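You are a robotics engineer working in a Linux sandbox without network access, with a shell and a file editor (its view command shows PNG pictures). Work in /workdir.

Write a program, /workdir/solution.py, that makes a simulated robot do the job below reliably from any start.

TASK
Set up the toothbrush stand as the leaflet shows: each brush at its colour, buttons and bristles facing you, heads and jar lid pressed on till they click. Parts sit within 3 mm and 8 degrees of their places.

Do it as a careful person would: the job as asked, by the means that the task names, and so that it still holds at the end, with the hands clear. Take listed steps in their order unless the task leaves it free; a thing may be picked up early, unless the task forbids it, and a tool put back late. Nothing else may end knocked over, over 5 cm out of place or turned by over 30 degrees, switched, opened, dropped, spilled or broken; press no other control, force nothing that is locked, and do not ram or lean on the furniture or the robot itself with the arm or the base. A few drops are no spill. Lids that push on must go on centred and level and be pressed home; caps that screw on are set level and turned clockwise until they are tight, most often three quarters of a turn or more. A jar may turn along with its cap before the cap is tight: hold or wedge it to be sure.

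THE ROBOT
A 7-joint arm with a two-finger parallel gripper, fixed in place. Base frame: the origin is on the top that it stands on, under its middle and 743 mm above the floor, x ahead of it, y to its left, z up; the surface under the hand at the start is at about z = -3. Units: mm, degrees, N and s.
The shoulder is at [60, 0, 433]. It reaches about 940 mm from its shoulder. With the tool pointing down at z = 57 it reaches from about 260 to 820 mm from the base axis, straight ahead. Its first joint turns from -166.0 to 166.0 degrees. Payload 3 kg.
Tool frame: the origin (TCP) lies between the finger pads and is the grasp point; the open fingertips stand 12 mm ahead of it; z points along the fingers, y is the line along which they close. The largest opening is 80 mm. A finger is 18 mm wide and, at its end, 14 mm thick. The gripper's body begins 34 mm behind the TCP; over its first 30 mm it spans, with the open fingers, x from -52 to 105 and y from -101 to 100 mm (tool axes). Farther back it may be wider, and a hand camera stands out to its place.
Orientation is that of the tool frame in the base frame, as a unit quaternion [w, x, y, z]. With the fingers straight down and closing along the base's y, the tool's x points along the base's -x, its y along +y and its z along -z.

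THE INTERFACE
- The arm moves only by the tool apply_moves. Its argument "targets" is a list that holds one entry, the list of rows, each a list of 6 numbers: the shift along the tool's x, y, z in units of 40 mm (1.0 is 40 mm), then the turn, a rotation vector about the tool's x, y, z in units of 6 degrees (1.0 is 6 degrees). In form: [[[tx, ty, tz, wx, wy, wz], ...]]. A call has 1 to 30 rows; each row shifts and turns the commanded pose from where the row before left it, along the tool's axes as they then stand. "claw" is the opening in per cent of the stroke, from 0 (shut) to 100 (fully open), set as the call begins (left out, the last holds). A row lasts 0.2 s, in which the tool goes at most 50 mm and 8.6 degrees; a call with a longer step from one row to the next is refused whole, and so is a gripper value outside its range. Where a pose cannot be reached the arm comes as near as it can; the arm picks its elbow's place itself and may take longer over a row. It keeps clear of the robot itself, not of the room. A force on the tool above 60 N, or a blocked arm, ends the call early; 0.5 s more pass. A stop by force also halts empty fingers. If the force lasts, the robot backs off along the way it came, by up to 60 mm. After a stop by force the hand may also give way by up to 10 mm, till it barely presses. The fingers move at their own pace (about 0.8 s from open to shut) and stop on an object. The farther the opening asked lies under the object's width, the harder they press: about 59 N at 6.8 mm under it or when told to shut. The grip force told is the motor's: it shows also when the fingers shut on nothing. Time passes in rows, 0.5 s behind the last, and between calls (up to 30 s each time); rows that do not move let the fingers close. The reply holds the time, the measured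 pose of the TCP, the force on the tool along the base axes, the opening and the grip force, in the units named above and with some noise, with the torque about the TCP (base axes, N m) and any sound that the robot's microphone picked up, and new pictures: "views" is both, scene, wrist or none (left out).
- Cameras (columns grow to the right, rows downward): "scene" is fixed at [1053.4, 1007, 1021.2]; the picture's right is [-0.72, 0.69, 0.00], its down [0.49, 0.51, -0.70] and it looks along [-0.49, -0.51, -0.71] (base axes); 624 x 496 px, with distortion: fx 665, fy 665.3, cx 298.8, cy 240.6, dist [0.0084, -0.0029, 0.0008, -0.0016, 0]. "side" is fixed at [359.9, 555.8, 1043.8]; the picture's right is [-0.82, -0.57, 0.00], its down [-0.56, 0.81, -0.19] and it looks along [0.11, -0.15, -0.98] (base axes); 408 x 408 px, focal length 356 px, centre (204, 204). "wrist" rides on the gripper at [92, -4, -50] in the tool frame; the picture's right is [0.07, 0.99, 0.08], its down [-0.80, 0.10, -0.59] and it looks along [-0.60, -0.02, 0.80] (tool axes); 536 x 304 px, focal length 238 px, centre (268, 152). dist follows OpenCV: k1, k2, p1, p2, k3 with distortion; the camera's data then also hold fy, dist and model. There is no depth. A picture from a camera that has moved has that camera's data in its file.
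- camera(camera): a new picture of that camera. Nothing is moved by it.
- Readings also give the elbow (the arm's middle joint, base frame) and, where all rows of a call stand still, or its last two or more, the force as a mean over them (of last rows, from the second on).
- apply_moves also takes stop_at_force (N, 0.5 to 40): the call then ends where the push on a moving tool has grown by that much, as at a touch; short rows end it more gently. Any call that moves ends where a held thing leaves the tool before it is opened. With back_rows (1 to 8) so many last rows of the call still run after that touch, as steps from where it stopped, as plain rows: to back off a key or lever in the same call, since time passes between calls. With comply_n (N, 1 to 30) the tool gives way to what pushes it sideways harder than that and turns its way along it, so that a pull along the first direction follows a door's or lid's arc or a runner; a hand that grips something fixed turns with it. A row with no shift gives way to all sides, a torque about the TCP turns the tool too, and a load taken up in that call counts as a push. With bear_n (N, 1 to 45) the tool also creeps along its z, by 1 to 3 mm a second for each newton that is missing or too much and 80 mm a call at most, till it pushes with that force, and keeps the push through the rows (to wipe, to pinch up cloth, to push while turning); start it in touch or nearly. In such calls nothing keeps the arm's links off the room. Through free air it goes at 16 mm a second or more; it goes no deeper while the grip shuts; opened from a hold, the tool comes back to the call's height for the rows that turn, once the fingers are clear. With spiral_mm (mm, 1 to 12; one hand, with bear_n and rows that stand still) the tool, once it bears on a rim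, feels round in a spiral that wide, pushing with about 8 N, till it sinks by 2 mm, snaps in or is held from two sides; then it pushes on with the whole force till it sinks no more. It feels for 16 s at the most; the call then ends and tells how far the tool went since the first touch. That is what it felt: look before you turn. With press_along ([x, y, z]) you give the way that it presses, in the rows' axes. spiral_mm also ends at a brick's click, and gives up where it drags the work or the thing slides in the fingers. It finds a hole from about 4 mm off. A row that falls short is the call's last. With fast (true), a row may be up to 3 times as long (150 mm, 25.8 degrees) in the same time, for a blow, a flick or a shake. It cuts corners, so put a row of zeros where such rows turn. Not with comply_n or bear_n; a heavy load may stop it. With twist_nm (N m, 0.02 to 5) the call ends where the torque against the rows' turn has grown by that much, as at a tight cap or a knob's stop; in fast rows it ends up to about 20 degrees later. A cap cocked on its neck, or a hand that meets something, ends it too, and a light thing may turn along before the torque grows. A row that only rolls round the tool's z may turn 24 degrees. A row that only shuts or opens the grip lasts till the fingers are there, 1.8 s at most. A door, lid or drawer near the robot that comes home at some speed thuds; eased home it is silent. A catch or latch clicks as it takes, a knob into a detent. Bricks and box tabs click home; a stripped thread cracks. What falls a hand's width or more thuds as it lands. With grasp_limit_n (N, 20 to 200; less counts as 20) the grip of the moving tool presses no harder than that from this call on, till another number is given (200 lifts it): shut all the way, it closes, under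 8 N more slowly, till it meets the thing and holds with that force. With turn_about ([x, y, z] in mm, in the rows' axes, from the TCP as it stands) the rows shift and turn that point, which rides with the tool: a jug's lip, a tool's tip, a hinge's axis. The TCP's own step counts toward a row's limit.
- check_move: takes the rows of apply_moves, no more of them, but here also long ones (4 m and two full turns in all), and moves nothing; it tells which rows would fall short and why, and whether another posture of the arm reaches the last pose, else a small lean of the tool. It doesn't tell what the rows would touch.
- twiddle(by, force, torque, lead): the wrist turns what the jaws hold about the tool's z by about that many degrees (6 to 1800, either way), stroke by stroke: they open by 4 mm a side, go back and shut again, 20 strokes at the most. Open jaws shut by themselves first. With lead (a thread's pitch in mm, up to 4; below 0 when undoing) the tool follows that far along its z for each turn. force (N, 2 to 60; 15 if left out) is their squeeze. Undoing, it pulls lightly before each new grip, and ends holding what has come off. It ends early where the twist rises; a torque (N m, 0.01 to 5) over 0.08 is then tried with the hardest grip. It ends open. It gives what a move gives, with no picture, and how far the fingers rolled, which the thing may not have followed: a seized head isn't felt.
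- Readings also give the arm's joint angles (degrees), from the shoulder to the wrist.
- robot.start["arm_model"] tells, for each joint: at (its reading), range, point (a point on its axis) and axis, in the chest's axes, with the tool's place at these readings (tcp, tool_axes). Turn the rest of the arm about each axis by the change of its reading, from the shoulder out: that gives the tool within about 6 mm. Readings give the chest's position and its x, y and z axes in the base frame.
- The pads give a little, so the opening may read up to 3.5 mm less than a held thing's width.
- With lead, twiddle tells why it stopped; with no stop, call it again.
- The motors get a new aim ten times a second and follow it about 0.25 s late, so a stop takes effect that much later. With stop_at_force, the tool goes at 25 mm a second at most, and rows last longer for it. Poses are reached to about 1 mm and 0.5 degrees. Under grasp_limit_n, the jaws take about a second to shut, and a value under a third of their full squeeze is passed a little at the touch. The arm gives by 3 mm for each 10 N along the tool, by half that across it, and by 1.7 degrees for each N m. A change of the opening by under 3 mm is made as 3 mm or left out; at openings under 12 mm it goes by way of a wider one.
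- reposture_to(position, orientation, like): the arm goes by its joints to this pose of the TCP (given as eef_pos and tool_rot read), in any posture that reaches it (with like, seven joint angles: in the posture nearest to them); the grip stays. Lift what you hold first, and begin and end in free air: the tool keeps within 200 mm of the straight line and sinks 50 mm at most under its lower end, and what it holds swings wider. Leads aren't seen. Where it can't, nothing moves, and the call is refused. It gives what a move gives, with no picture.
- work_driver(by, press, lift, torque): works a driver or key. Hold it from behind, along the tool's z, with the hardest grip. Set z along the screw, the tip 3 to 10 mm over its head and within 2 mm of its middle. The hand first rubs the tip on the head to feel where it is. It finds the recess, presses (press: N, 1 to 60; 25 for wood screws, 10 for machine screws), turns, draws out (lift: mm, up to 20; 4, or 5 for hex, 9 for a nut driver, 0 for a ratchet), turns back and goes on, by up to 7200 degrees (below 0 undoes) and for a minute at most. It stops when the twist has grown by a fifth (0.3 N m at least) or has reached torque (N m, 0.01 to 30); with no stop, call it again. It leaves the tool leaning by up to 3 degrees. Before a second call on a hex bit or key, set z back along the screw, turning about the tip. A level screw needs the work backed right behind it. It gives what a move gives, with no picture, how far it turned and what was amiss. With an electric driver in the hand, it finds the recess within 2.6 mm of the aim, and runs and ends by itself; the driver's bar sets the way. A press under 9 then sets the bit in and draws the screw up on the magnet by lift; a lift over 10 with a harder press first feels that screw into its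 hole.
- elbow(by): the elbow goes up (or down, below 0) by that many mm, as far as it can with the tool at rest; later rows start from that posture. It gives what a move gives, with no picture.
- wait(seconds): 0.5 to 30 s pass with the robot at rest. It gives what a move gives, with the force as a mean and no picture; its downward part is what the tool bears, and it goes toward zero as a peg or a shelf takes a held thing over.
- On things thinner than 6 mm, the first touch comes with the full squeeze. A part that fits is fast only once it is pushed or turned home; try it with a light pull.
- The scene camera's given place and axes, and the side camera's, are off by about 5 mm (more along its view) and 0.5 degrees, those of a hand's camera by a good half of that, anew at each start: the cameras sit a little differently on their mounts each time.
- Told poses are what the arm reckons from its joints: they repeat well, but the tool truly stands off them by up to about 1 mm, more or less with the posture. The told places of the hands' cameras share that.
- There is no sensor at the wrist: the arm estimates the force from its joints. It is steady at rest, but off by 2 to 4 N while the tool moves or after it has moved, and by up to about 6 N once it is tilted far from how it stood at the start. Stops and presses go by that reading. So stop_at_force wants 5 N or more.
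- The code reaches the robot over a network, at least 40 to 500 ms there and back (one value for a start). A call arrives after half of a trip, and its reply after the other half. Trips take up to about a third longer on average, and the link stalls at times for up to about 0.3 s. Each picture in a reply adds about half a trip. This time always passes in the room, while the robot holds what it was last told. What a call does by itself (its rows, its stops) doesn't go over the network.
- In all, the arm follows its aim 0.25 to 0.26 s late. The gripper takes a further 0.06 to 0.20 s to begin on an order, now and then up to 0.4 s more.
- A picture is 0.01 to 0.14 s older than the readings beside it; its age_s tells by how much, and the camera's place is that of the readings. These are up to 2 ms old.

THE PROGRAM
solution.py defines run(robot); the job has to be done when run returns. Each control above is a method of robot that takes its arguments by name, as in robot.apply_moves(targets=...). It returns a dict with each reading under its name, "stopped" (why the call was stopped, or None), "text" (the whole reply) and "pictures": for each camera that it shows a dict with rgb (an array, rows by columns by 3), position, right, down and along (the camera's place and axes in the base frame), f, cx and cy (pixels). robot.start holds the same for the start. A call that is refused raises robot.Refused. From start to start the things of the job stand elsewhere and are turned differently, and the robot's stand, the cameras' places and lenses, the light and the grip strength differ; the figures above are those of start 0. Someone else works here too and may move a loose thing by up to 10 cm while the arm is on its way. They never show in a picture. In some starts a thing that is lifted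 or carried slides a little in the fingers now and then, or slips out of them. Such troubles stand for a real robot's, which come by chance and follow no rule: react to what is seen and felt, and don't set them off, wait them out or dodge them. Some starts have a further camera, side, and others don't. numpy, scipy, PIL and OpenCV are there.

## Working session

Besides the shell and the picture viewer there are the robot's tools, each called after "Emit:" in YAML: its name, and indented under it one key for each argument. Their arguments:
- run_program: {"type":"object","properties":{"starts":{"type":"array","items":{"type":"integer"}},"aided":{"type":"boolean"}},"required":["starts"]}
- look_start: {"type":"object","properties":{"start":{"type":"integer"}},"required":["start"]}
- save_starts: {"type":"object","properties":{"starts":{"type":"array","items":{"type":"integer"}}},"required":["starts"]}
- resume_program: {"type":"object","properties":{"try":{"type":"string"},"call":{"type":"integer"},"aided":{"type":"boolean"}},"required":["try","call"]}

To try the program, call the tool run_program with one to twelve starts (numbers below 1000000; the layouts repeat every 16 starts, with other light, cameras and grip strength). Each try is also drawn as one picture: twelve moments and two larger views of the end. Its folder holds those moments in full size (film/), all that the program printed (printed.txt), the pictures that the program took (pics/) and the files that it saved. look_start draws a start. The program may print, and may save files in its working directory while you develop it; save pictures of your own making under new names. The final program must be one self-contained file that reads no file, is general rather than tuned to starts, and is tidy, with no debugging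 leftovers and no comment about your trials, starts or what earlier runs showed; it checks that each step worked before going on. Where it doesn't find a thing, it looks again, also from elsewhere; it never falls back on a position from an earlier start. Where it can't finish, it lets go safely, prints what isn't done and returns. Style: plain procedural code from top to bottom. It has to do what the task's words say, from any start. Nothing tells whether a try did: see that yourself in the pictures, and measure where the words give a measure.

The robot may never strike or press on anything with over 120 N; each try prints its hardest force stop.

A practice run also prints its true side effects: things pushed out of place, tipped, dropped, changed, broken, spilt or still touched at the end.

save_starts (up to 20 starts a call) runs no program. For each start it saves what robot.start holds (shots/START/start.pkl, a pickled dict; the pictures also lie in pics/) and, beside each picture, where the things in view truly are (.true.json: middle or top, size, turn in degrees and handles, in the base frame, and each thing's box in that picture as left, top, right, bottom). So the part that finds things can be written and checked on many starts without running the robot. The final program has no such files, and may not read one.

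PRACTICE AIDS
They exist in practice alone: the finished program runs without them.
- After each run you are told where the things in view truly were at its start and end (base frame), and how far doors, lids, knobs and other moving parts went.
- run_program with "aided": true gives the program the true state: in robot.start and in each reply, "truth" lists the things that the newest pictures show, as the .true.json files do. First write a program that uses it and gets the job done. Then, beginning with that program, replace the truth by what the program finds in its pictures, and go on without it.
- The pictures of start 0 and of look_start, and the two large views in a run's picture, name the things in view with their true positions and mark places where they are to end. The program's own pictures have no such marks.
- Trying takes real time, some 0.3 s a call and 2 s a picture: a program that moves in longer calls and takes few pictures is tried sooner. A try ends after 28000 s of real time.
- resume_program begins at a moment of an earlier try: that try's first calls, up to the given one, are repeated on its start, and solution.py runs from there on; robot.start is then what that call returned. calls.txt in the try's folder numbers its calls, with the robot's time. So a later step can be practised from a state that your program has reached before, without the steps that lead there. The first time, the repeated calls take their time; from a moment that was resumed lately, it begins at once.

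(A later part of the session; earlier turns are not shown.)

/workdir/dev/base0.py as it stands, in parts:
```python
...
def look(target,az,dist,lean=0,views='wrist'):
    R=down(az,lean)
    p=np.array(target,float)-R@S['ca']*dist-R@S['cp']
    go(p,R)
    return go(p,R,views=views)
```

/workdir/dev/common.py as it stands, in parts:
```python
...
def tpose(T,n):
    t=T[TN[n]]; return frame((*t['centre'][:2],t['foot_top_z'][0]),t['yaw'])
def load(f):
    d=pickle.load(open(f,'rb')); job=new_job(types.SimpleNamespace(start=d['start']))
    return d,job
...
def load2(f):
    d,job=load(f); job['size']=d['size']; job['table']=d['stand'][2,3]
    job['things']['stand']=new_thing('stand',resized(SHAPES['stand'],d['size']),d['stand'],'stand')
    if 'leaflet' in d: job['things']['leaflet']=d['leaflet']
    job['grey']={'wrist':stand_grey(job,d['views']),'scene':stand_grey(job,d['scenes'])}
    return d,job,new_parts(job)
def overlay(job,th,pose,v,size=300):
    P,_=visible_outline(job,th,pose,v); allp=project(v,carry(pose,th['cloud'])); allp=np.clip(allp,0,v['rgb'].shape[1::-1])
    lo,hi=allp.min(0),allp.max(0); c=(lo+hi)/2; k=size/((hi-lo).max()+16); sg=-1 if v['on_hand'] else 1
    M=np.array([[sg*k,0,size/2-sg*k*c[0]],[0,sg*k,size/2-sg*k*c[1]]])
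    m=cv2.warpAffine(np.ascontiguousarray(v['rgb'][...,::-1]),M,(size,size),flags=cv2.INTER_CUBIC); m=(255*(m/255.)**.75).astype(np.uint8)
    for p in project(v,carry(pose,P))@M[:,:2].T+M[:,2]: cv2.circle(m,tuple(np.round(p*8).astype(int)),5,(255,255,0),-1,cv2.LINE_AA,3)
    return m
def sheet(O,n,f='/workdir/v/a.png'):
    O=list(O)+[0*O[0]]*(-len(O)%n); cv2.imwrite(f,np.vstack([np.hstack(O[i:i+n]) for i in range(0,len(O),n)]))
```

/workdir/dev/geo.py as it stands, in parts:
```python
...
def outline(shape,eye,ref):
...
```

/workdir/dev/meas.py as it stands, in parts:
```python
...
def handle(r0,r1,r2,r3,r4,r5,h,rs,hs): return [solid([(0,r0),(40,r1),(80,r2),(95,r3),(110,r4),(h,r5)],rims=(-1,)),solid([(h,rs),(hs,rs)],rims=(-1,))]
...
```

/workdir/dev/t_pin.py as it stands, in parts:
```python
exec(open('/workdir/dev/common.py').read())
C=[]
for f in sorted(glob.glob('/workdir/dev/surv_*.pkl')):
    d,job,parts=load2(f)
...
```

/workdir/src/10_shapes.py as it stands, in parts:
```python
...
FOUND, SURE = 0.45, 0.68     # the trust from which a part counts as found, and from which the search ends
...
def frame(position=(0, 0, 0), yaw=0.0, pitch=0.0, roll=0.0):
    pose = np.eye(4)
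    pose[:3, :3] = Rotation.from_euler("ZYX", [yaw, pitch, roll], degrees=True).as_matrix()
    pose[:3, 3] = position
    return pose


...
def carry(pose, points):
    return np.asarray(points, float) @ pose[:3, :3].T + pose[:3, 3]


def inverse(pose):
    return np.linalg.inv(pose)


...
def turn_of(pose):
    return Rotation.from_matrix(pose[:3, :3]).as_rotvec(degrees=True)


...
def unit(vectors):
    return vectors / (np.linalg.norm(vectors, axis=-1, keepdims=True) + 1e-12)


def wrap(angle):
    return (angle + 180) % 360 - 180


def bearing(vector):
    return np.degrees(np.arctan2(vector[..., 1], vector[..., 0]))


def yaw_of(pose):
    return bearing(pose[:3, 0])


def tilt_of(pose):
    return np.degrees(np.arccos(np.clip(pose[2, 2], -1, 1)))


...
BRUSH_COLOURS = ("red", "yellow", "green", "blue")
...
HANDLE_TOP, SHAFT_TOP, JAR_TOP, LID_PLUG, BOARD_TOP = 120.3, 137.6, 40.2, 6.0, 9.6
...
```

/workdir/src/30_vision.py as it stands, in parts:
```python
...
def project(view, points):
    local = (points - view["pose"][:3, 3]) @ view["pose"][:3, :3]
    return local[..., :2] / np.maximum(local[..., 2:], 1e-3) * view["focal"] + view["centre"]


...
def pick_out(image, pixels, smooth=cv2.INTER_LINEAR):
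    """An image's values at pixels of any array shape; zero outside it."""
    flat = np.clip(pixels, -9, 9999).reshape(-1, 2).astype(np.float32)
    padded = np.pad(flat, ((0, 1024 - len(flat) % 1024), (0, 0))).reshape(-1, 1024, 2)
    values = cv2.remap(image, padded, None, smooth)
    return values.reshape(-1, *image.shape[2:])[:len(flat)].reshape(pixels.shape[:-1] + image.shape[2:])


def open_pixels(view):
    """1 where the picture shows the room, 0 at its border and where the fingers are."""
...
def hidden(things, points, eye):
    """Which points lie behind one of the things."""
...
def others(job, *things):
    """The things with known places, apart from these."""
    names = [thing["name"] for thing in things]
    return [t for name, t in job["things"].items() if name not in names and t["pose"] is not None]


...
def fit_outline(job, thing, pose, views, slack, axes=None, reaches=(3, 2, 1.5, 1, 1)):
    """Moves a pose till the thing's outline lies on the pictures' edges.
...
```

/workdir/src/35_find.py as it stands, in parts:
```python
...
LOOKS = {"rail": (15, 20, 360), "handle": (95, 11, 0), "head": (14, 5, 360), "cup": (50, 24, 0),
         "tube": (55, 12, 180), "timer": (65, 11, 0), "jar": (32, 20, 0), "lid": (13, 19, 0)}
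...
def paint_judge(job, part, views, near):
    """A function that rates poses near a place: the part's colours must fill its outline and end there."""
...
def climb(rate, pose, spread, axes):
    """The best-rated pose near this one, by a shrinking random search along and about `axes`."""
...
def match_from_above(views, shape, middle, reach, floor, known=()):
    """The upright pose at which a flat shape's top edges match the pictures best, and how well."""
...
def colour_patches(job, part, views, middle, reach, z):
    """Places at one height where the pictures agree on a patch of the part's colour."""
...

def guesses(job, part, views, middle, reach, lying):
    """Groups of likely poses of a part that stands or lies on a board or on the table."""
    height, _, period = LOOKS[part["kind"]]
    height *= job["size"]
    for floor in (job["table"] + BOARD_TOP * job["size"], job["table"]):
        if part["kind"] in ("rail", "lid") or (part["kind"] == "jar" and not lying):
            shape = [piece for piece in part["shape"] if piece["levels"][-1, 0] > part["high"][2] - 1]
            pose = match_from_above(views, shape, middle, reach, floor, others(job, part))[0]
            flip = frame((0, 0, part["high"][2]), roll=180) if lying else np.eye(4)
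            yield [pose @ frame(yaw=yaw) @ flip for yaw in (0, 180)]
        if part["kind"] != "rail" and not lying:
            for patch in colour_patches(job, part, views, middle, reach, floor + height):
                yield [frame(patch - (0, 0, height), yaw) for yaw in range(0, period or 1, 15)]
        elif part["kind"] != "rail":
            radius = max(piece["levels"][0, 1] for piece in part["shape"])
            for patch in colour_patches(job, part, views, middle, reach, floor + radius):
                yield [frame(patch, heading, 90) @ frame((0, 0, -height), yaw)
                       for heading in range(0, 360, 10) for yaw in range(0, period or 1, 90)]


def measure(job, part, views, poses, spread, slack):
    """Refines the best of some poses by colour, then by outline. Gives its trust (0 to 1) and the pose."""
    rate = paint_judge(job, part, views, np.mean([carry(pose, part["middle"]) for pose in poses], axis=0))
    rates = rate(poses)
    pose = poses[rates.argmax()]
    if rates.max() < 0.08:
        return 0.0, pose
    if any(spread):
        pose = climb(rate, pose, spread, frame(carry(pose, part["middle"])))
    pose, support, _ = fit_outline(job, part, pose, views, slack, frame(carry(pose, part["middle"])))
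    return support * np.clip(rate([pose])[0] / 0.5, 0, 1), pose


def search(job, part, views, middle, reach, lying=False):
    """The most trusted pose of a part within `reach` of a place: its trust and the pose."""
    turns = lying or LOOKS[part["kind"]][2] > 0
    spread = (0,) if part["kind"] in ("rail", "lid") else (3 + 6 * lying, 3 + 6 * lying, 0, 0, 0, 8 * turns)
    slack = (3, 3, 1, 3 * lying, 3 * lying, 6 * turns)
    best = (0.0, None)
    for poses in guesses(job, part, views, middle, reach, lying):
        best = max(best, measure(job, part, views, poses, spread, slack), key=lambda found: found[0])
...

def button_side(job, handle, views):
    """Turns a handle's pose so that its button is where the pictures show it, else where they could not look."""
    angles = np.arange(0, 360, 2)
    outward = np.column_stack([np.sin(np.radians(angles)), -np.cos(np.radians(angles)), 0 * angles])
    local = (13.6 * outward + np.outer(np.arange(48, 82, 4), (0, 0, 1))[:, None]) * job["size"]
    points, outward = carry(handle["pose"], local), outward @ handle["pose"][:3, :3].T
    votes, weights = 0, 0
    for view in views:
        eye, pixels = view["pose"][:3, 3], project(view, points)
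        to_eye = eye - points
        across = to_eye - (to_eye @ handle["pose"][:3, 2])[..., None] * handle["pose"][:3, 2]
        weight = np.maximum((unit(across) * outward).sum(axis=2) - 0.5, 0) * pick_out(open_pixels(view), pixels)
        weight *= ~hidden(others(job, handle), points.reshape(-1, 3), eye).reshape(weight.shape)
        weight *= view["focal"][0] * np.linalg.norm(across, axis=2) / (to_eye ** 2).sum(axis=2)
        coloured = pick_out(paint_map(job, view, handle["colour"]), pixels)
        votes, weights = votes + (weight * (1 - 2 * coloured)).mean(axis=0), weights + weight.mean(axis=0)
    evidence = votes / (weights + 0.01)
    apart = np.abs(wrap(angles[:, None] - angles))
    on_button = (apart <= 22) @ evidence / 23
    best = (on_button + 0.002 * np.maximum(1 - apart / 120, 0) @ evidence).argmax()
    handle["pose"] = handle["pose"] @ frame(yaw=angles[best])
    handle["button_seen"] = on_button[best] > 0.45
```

View /workdir/v/a.png

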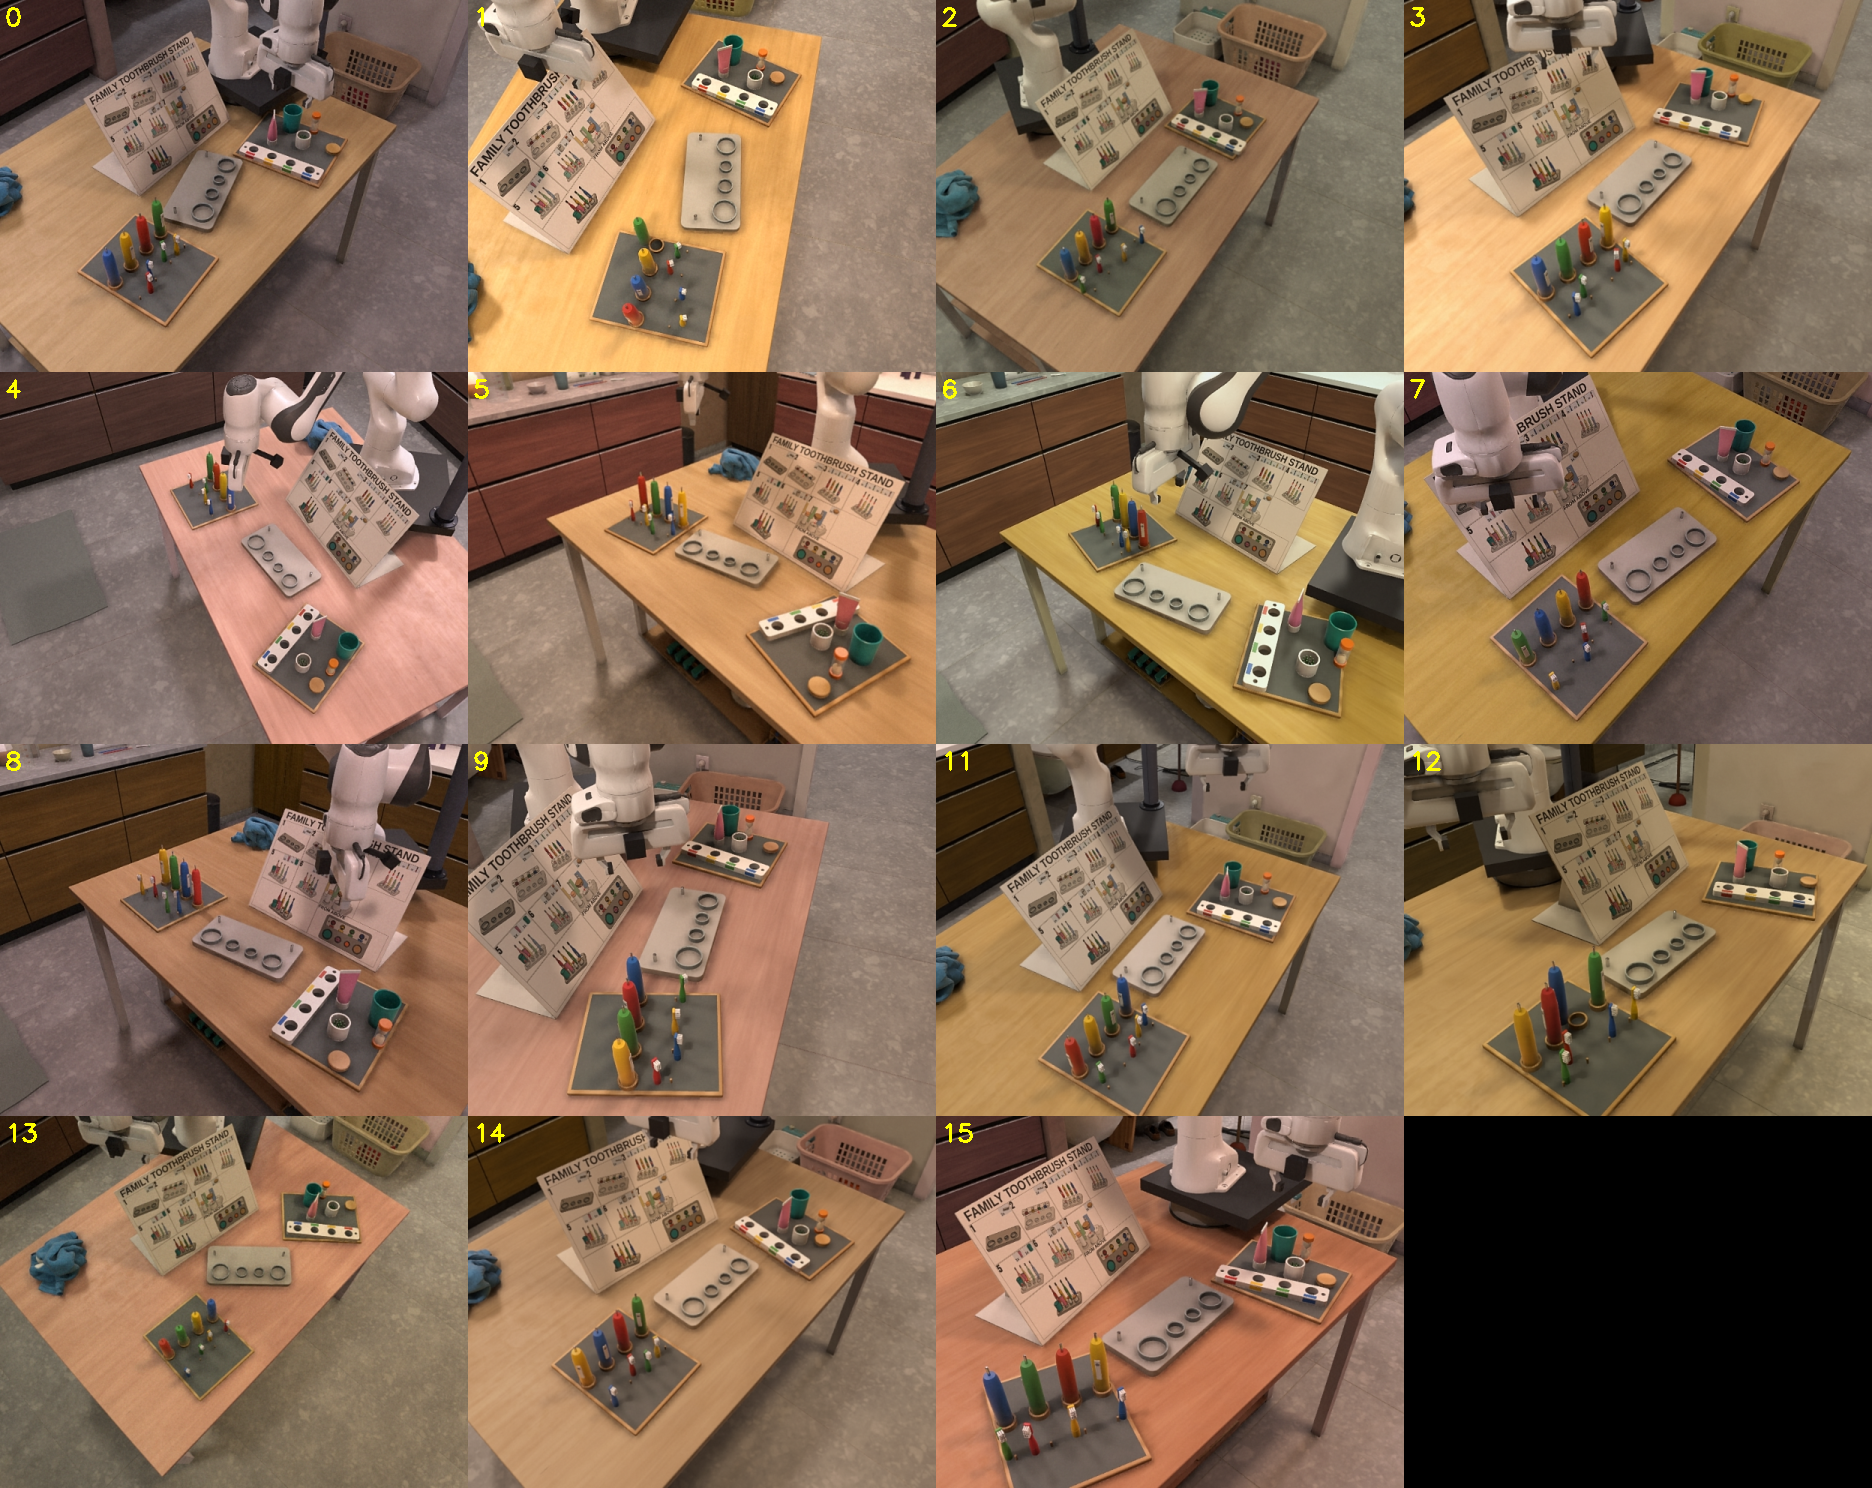

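```bash
cd /workdir && python - <<'E'
s=open('src/35_find.py').read()
a=s.index('def guesses'); b=s.index('def button_side')
s=s[:a]+'''def guesses(job, part, views, middle, reach, lying):
    """Groups of likely poses of a part that stands or lies on a board or the table, and how rough they are."""
    height, _, period = LOOKS[part["kind"]]
    height *= job["size"]
    for floor in (job["table"] + BOARD_TOP * job["size"], job["table"]):
        if part["kind"] in ("rail", "lid") or (part["kind"] in ("cup", "jar") and not lying):
            shape = [piece for piece in part["shape"] if piece["levels"][-1, 0] > part["high"][2] - 1]
            pose = match_from_above(views, shape, middle, reach, floor, others(job, part))[0]
            flip = frame((0, 0, part["high"][2]), roll=180) if lying else np.eye(4)
            for yaw in (0, 180) if period else (0,):
                yield [pose @ frame(yaw=yaw) @ flip], 0
        if part["kind"] != "rail" and not lying:
            for patch in colour_patches(job, part, views, middle, reach, floor + height):
                yield [frame(patch - (0, 0, height), yaw) for yaw in range(0, period or 1, 15)], 3
        elif part["kind"] != "rail":
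            radius = max(piece["levels"][0, 1] for piece in part["shape"])
            for patch in colour_patches(job, part, views, middle, reach, floor + radius):
                yield [frame(patch, heading, 90) @ frame((0, 0, -height), yaw)
                       for heading in range(0, 360, 10) for yaw in range(0, period or 1, 90)], 9


def measure(job, part, views, poses, spread, slack):
    """Refines the best of some poses by colour, then by outline. Gives its trust (0 to 1) and the pose."""
    rate = paint_judge(job, part, views, np.mean([carry(pose, part["middle"]) for pose in poses], axis=0))
    rates = rate(poses)
    pose = poses[rates.argmax()]
    if rates.max() < 0.08:
        return 0.0, pose
    if spread and part["kind"] not in ("rail", "lid"):
        turn = 8 if LOOKS[part["kind"]][2] or tilt_of(pose) > 45 else 0
        pose = climb(rate, pose, (spread, spread, 0, 0, 0, turn), frame(carry(pose, part["middle"])))
    pose, support, _ = fit_outline(job, part, pose, views, slack, frame(carry(pose, part["middle"])))
    return support * np.clip(rate([pose])[0] / 0.45, 0, 1), pose


def search(job, part, views, middle, reach, lying=False):
    """The most trusted pose of a part within `reach` of a place: its trust and the pose."""
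    slack = (3, 3, 1, 3 * lying, 3 * lying, 6 * (lying or LOOKS[part["kind"]][2] > 0))
    best = (0.0, None)
    for poses, spread in guesses(job, part, views, middle, reach, lying):
        best = max(best, measure(job, part, views, poses, spread, slack), key=lambda found: found[0])
        if best[0] > SURE:
            break
    return best


'''+s[b:]
open('src/35_find.py','w').write(s)
E
cat > dev/t_find.py <<'E'
exec(open('/workdir/dev/common.py').read())
for f in sorted(glob.glob('/workdir/dev/surv_*.pkl'))[int(sys.argv[1])::2]:
    d,job,parts=load2(f); V=d['views'] if len(sys.argv)<3 else d['views'][:5]+d['scenes'][:1]
    out=[]; t=time.time()
    parts=sorted(parts,key=lambda p:-np.prod(p['high']-p['low']))
    for p in parts: p['trust']=0
    for p in parts+parts:
        if p['trust']<SURE: p['trust'],p['pose']=search(job,p,V,d['stand'][:3,3],560)
    for p in parts:
        T=tpose(d['truth'],p['name']); pose=p['pose']; tr=p['trust']
        if pose is None: out.append(f"{p['name']}:NONE"); continue
        if p['kind']=='handle': button_side(job,p,V); pose=p['pose']
        e=np.linalg.norm(pose[:3,3]-T[:3,3]); y=wrap(yaw_of(pose)-yaw_of(T))
        if p['kind']=='tube': y=wrap(2*y)/2
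        out.append(f"{p['name'][0]+p['kind'][:4] if ' ' in p['name'] else p['name']}:{tr:.2f},{e:.1f}"+(f",{y:.0f}" if p['kind'] in('handle','head','tube','rail') else '')+('?' if p['kind']=='handle' and not p['button_seen'] else ''))
    print(f[-7:-4],round(time.time()-t),' '.join(out),flush=True)
    pickle.dump({p['name']:p['pose'] for p in parts},open(f.replace('surv_','found_'),'wb'))
E
(python dev/t_find.py 0 > /tmp/a.txt 2>&1 & python dev/t_find.py 1 > /tmp/b.txt 2>&1; wait; cat /tmp/a.txt /tmp/b.txt)
```

```text
_17 9 cup:0.87,0.6 rail:0.94,1.3,-1 tube:0.91,1.3,0 rhand:0.83,1.0,-17? yhand:0.89,0.6,-1 ghand:0.87,0.8,3? bhand:0.90,0.4,-5 jar:0.94,1.0 timer:0.87,0.4 lid:0.83,0.7 rhead:0.87,2.3,-1 yhead:0.84,2.5,-3 ghead:0.83,2.0,-2 bhead:0.92,2.1,-1
v_2 16 cup:0.75,1.9 rail:0.82,1.2,-0 tube:0.67,1.6,-1 rhand:0.79,1.5,-150? yhand:0.63,1.9,93? ghand:0.44,4.9,17 bhand:0.83,1.4,141? jar:0.90,0.6 timer:0.78,0.8 lid:0.81,1.7 rhead:0.85,1.5,-0 yhead:0.80,0.8,-1 ghead:0.85,1.8,2 bhead:0.85,0.9,1
_21 9 cup:0.87,0.6 rail:0.95,0.7,0 tube:0.85,0.8,0 rhand:0.80,1.0,-0 yhand:0.79,0.7,1 ghand:0.75,0.7,2 bhand:0.86,1.0,2 jar:0.92,0.8 timer:0.82,0.7 lid:0.76,1.3 rhead:0.85,2.2,1 yhead:0.83,2.0,-2 ghead:0.83,2.3,3 bhead:0.86,2.3,3
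_23 9 cup:0.90,0.4 rail:0.94,1.1,0 tube:0.87,0.7,-0 rhand:0.82,0.7,1? yhand:0.84,0.8,3? ghand:0.80,0.8,-74? bhand:0.83,1.1,-1 jar:0.96,1.2 timer:0.84,0.7 lid:0.77,1.6 rhead:0.84,2.0,-2 yhead:0.84,2.6,1 ghead:0.90,1.9,0 bhead:0.85,2.5,-1
_29 10 cup:0.87,1.4 rail:0.94,1.1,0 tube:0.78,1.2,-0 rhand:0.85,0.8,0 yhand:0.74,0.7,1 ghand:0.79,0.9,-0? bhand:0.78,1.1,-178 jar:0.86,1.2 timer:0.79,1.8 lid:0.69,1.2 rhead:0.87,1.3,0 yhead:0.86,1.8,-0 ghead:0.82,1.5,0 bhead:0.84,2.0,-1
_19 9 cup:0.72,0.8 rail:0.95,0.9,0 tube:0.90,0.6,0 rhand:0.82,0.9,-1 yhand:0.78,0.9,2 ghand:0.88,1.3,1 bhand:0.92,0.8,-117 jar:0.93,0.7 timer:0.89,0.7 lid:0.77,0.7 rhead:0.86,2.5,1 yhead:0.84,1.3,1 ghead:0.85,2.1,-3 bhead:0.88,2.4,-2
_20 10 cup:0.91,0.5 rail:0.94,0.6,-0 tube:0.92,0.6,-0 rhand:0.85,1.1,-12? yhand:0.84,0.9,1 ghand:0.91,1.5,67 bhand:0.83,0.8,-1 jar:0.96,0.4 timer:0.90,0.8 lid:0.78,0.4 rhead:0.89,2.3,-4 yhead:0.90,2.5,-1 ghead:0.84,1.6,1 bhead:0.90,1.6,2
_22 10 cup:0.84,1.2 rail:0.93,1.2,0 tube:0.86,1.0,0 rhand:0.81,0.8,1 yhand:0.80,1.2,-12 ghand:0.84,0.8,-0 bhand:0.82,0.4,-0 jar:0.97,0.6 timer:0.84,0.9 lid:0.77,1.3 rhead:0.83,2.3,2 yhead:0.85,2.1,-6 ghead:0.85,2.7,1 bhead:0.86,2.2,-5
_28 8 cup:0.90,1.0 rail:0.94,0.9,0 tube:0.82,0.6,-1 rhand:0.80,0.7,-1 yhand:0.84,0.6,-7 ghand:0.75,0.4,1 bhand:0.77,0.6,2 jar:0.96,1.0 timer:0.83,0.9 lid:0.76,1.2 rhead:0.86,2.8,-2 yhead:0.79,2.1,2 ghead:0.84,2.1,1 bhead:0.88,2.0,-3
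v_8 9 cup:0.92,1.6 rail:0.95,1.5,-1 tube:0.89,1.0,0 rhand:0.82,0.9,2 yhand:0.85,0.6,-2 ghand:0.74,1.0,-2 bhand:0.88,0.8,-0 jar:0.95,1.1 timer:0.88,1.3 lid:0.85,1.6 rhead:0.89,2.1,-2 yhead:0.86,2.4,-2 ghead:0.88,3.0,3 bhead:0.93,0.9,2
```

```bash
cd /workdir && cat > dev/t_btn.py <<'E'
exec(open('/workdir/dev/common.py').read())
O=[]
for f,n in (('29','blue'),('19','blue'),('20','green'),('2','red'),('2','green'),('22','yellow')):
    d,job,parts=load2(f'dev/surv_{f}.pkl'); F=pickle.load(open(f'dev/found_{f}.pkl','rb'))
    for p in parts: p['pose']=F[p['name']]
    h=job['things'][n+' handle']; T=tpose(d['truth'],h['name'])
    for v in d['views'][2:10]:
        m=overlay(job,h,h['pose'],v,220); cv2.putText(m,'%d'%wrap(bearing(v['pose'][:3,3]-T[:3,3])-yaw_of(T)+90),(3,15),0,.5,(255,255,255)); O.append(m)
sheet(O,8)
E
python dev/t_btn.py
```

```text
(no output)
```

View /workdir/v/a.png

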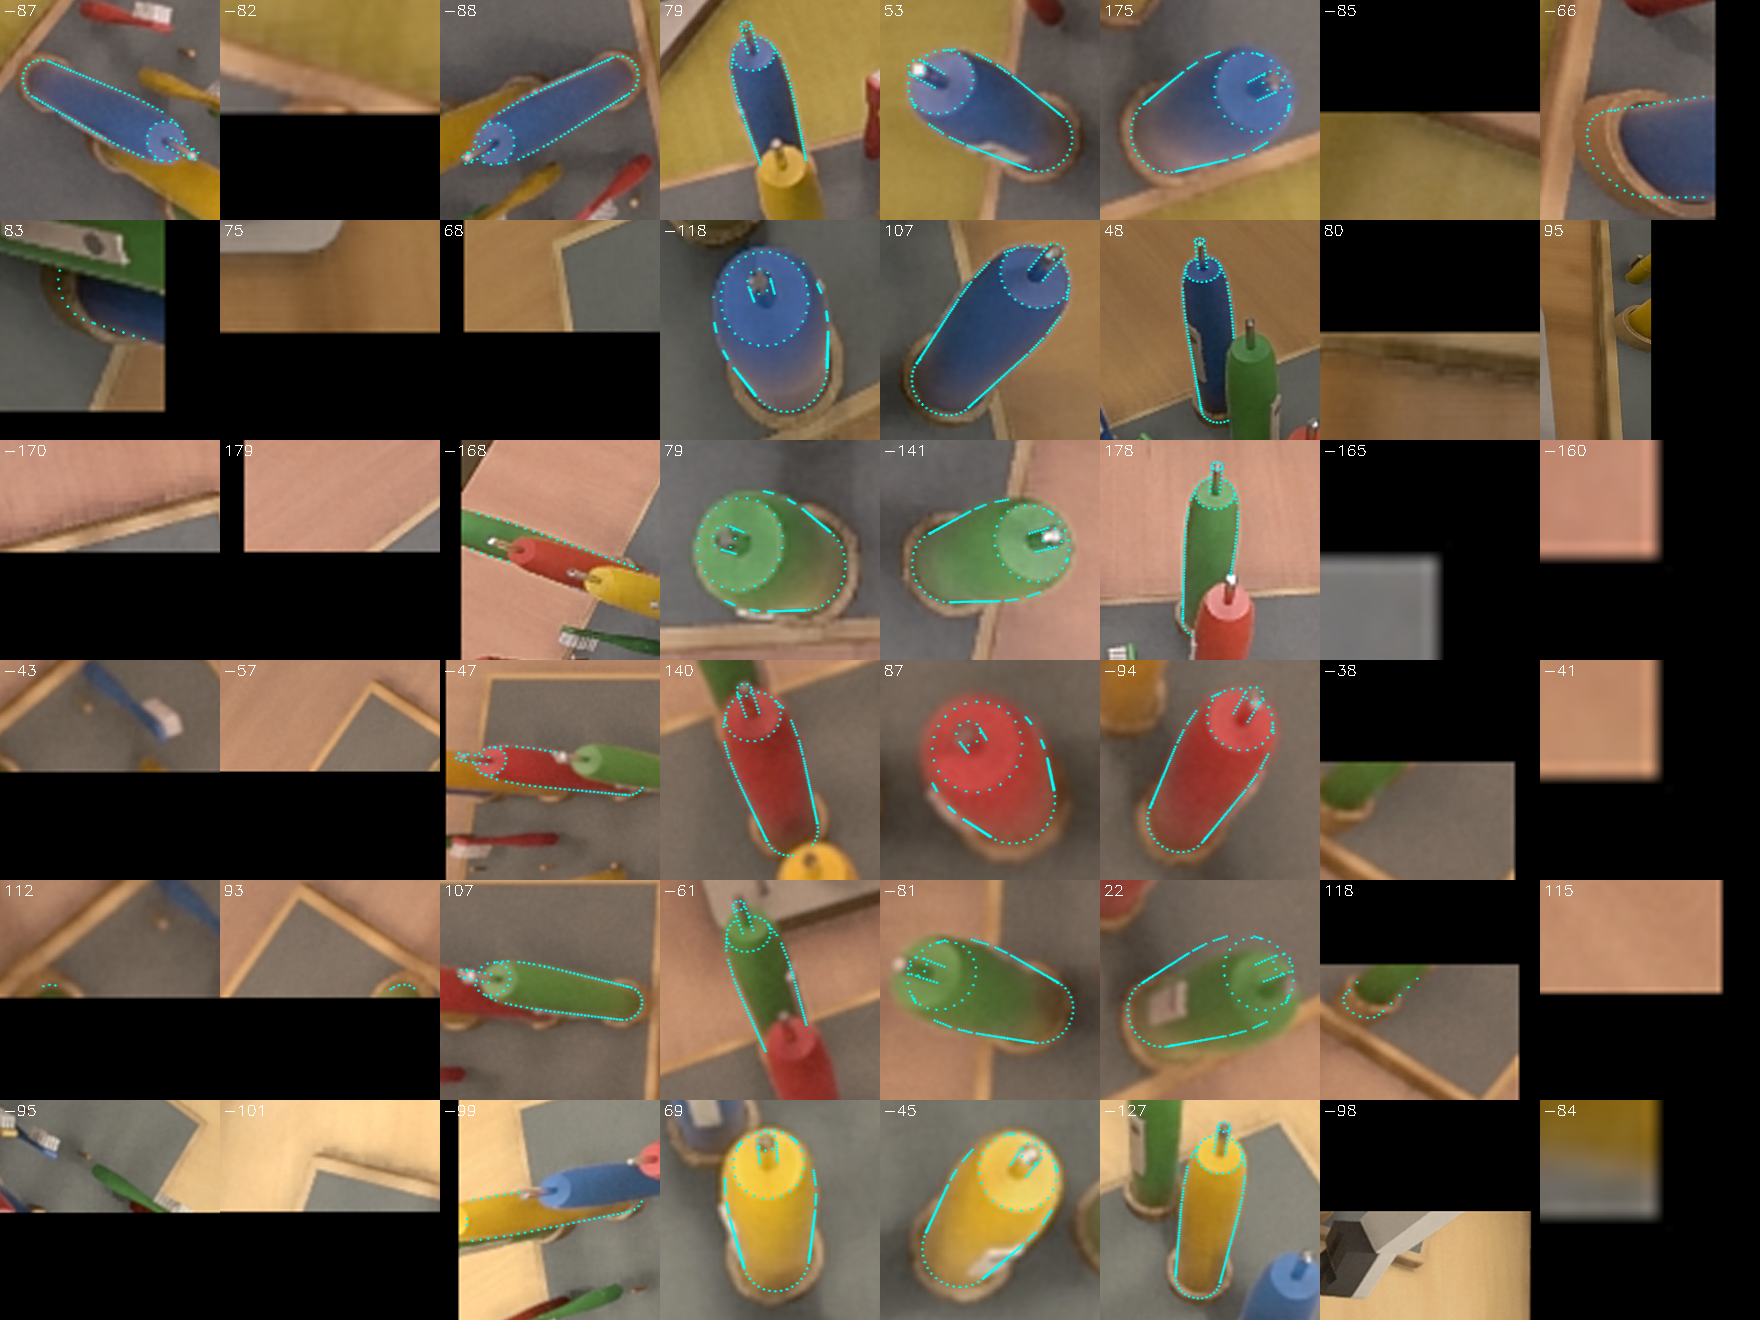

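```bash
cd /workdir && python - <<'E'
s=open('src/35_find.py').read()
b=s.index('def button_side')
s=s[:b]+'''def button_turn(job, handle, views):
    """The turn of a handle's pose that puts its pale button where the pictures show it, and whether they do.

    If they do not, it is put where they could not look.
    """
    angles = np.arange(-180, 180)
    outward = np.column_stack([np.sin(np.radians(angles)), -np.cos(np.radians(angles)), 0 * angles])
    local = (13.6 * outward + np.outer(np.arange(48, 82, 3), (0, 0, 1))[:, None]) * job["size"]
    points, outward = carry(handle["pose"], local), outward @ handle["pose"][:3, :3].T
    votes, weights = np.zeros(360), np.zeros(360)
    for view in views:
        eye, pixels = view["pose"][:3, 3], project(view, points)
        to_eye = unit(eye - points)
        across = to_eye - (to_eye @ handle["pose"][:3, 2])[..., None] * handle["pose"][:3, 2]
        weight = np.maximum((unit(across) * outward).sum(axis=2) - 0.5, 0) * pick_out(open_pixels(view), pixels)
        weight *= ~hidden(others(job, handle), points.reshape(-1, 3), eye).reshape(weight.shape)
        weight *= np.maximum(np.linalg.norm(across, axis=2) - 0.25, 0) * 250 / np.linalg.norm(eye - points[0, 0])
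        if (weight > 0).mean() > 0.1:
            colours = pick_out(view["rgb"], pixels) / job["grey"]["wrist"]
            saturation = 1 - colours.min(axis=2) / (colours.max(axis=2) + 0.01)
            paleness = np.interp(saturation / np.percentile(saturation[weight > 0], 75), (0.5, 0.9), (1, -1))
            votes += (weight * paleness).mean(axis=0)
            weights += weight.mean(axis=0)
    evidence = votes / (weights + 0.004)
    apart = np.abs(wrap(angles[:, None] - angles))
    on_button = np.clip((28 - apart) / 8, 0, 1) @ evidence / 48
    best = (on_button + 0.001 * np.maximum(1 - apart / 120, 0) @ evidence).argmax()
    return angles[best], on_button[best] > 0.4 and weights[apart[best] < 32].min() > 0
'''
open('src/35_find.py','w').write(s)
E
cat > dev/t_btn.py <<'E'
exec(open('/workdir/dev/common.py').read())
for f in sorted(glob.glob('/workdir/dev/surv_*.pkl')):
    d,job,parts=load2(f); F=pickle.load(open(f.replace('surv_','found_'),'rb'))
    for p in parts: p['pose']=F[p['name']]
    o=[]
    for n in BRUSH_COLOURS:
        h=job['things'][n+' handle']; T=tpose(d['truth'],h['name'])
        a,s=button_turn(job,h,d['views']); o.append('%d%s'%(wrap(yaw_of(h['pose'])+a-yaw_of(T)),'' if s else '?'))
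    print(f[-7:],o, np.array([F[p['name']][2,3]-tpose(d['truth'],p['name'])[2,3] for p in parts]).round(1), round(job['table']-tpose(d['truth'],'stand')[2,3],1),[tpose(d['truth'],p['name'])[2,3]-tpose(d['truth'],'stand')[2,3] for p in parts[::3]])
E
python dev/t_btn.py | sed 's/np.float64//g'
```

```text
_17.pkl ['6?', '-1?', '9?', '-152?'] [-0.6 -0.1  0.3 -0.3 -0.1 -0.6 -0.3 -1.  -0.3  0.3  0.3  0.1 -0.4 -0.7] -0.1 [(10.0), (10.0), (10.0), (10.0), (10.0)]
_19.pkl ['-1?', '0', '0', '3?'] [-0.1  0.8  0.8  1.2  0.8 -0.3 -0.1  0.5  0.6  0.6  0.6  0.6  0.3 -0.2] 0.7 [(10.0), (10.0), (10.0), (10.0), (10.0)]
v_2.pkl ['27?', '53?', '2?', '143?'] [-1.1 -0.4  0.4 -0.6 -0.6  0.2 -0.2 -0.6 -0.4 -1.5 -1.  -0.5 -0.4 -1.2] -0.2 [(11.0), (10.0), (10.0), (11.0), (11.0)]
_20.pkl ['11?', '-2?', '-7?', '2?'] [-0.2  1.1  0.9  1.1  0.4  0.3  0.5  0.   0.2  0.3  0.1  0.4  0.2 -0.3] -0.1 [(10.0), (9.0), (9.0), (10.0), (10.0)]
_21.pkl ['-1', '2?', '-34?', '0'] [-0.5 -0.8 -0.2 -0.5 -0.2 -0.2 -0.5 -0.7 -0.6 -0.3 -0.6 -0.4 -0.6 -1. ] -0.2 [(10.0), (10.0), (10.0), (10.0), (10.0)]
_22.pkl ['0', '70?', '-1?', '0'] [-0.4  0.2  0.5  0.1  0.3  0.5 -0.3  0.3 -0.5 -0.2 -0.2 -0.5 -0.4 -1. ] -0.2 [(10.0), (10.0), (10.0), (10.0), (10.0)]
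_23.pkl ['0?', '-12?', '-78?', '-8?'] [-1.   0.4  0.8  0.8  0.8  0.2  0.5  0.2  0.5 -0.4 -0.4 -0.7 -0.9 -1.5] 0.0 [(10.0), (9.0), (9.0), (10.0), (10.0)]
_28.pkl ['11?', '1?', '7?', '0'] [-0.   0.5  0.4  0.4  0.2  0.6 -0.1  0.   0.3  0.5  0.1  0.5  0.8 -0.4] -0.3 [(9.0), (9.0), (9.0), (9.0), (9.0)]
_29.pkl ['0', '-1?', '-21?', '3?'] [-0.3 -0.8 -0.5 -0.6 -0.6 -0.3 -0.6 -0.8 -0.9 -0.3  0.5  0.   0.2 -0.4] -0.2 [(10.0), (10.0), (10.0), (10.0), (10.0)]
v_8.pkl ['1?', '-2?', '9?', '0'] [ 0.2  0.1  0.5  0.3  0.5  0.1 -0.1 -0.4 -0.4  0.4  0.5  0.5  0.5 -0.1] 0.2 [(10.0), (10.0), (10.0), (10.0), (10.0)]
```

```bash
cd /workdir && python - <<'E'
exec(open('/workdir/dev/common.py').read())
d,job,parts=load2('dev/surv_2.pkl'); F=pickle.load(open('dev/found_2.pkl','rb'))
for p in parts: p['pose']=F[p['name']]
print(d['truth']['green toothbrush handle']); print([t for t in d['start']['truth'] if t['name']=='green toothbrush handle'])
h=job['things']['green handle']; print(h['pose'][:3,3])
p,s,_=fit_outline(job,h,tpose(d['truth'],h['name']),d['views'],(3,3,1,1,1)); print(p[:3,3],tilt_of(p),s)
r=paint_judge(job,h,d['views'],carry(p,h['middle'])); print(r([p,h['pose']]))
for poses,sp in guesses(job,h,d['views'],d['stand'][:3,3],560,False): print(poses[0][:3,3],measure(job,h,d['views'],poses,sp,(3,3,1))[0],measure(job,h,d['views'],poses,6,(3,3,1))[0])
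E
```

```text
{'name': 'green toothbrush handle', 'centre': [541.0, 23.0, 76.0], 'size': [27.0, 27.0, 141.0], 'yaw': 95.0, 'tilt': 0, 'foot_top_z': [6.0, 146.0]}
[{'name': 'green toothbrush handle', 'centre': [541.0, 23.0, 76.0], 'size': [27.0, 27.0, 141.0], 'yaw': 95.0, 'tilt': 0, 'foot_top_z': [6.0, 146.0]}]
[543.82  19.06   5.43]
[541.07  25.15   6.02] 1.1097277188574477 0.65761817
[0.61 0.61]
[541.26  20.53   5.56] 0.43842613697052 0.44726139307022095
[523.26  65.53   5.56] 0.09589121331313462 0.1346237286896061
[451.26 161.53   5.56] 0.0 0.0
[541.26  20.53  -4.22] 0.42273369431495667 0.42177289724349976
[526.26  59.53  -4.22] 0.10041983421001198 0.12432679251470546
[460.26 146.53  -4.22] 0.0 0.0
```

```bash
cd /workdir && grep -l dist shots/*/pics/*wrist.json | wc -l; cat shots/2/pics/*wrist.json; python - <<'E'
exec(open('/workdir/dev/common.py').read())
d,job,parts=load2('dev/surv_2.pkl'); F=pickle.load(open('dev/found_2.pkl','rb'))
for p in parts: p['pose']=F[p['name']]
O=[]
for n in ('green handle','yellow handle','cup'):
  h=job['things'][n]
  for v in (d['views'][4:8] if n!='cup' else d['views'][-4:]): O.append(overlay(job,h,tpose(d['truth'],n),v,330))
sheet(O,4)
print(d['size'])
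for v in d['views']: e=inverse(v['told'])@v['pose']; print(e[:3,3],turn_of(e))
E
```

```text
0
{"position": [112.7, 1.0, 592.7], "right": [0.0865, 0.9928, -0.0834], "down": [0.9817, -0.0993, -0.1622], "along": [-0.1693, -0.0679, -0.9833], "f": 223.4, "cx": 268.0, "cy": 152.0, "age_s": 0.044}1.018819930099346
[-2.    0.49  3.95] [-0.11 -0.17  0.05]
[-1.78  0.67  3.84] [-0.12 -0.15  0.02]
[-2.    0.74  3.75] [-0.1  -0.13  0.03]
[-1.71  0.32  3.8 ] [-0.07 -0.13  0.03]
[-1.85  0.83  3.73] [-0.08 -0.14  0.  ]
[-1.97  0.63  3.68] [-0.14 -0.15  0.04]
[-1.87  0.43  3.7 ] [-0.11 -0.13  0.07]
[-1.96  0.48  3.84] [-0.1  -0.17  0.03]
[-1.83  0.5   3.5 ] [-0.07 -0.15  0.02]
[-2.06  0.62  3.86] [-0.1  -0.17  0.01]
[-1.85  0.45  3.99] [-0.1  -0.13  0.02]
```

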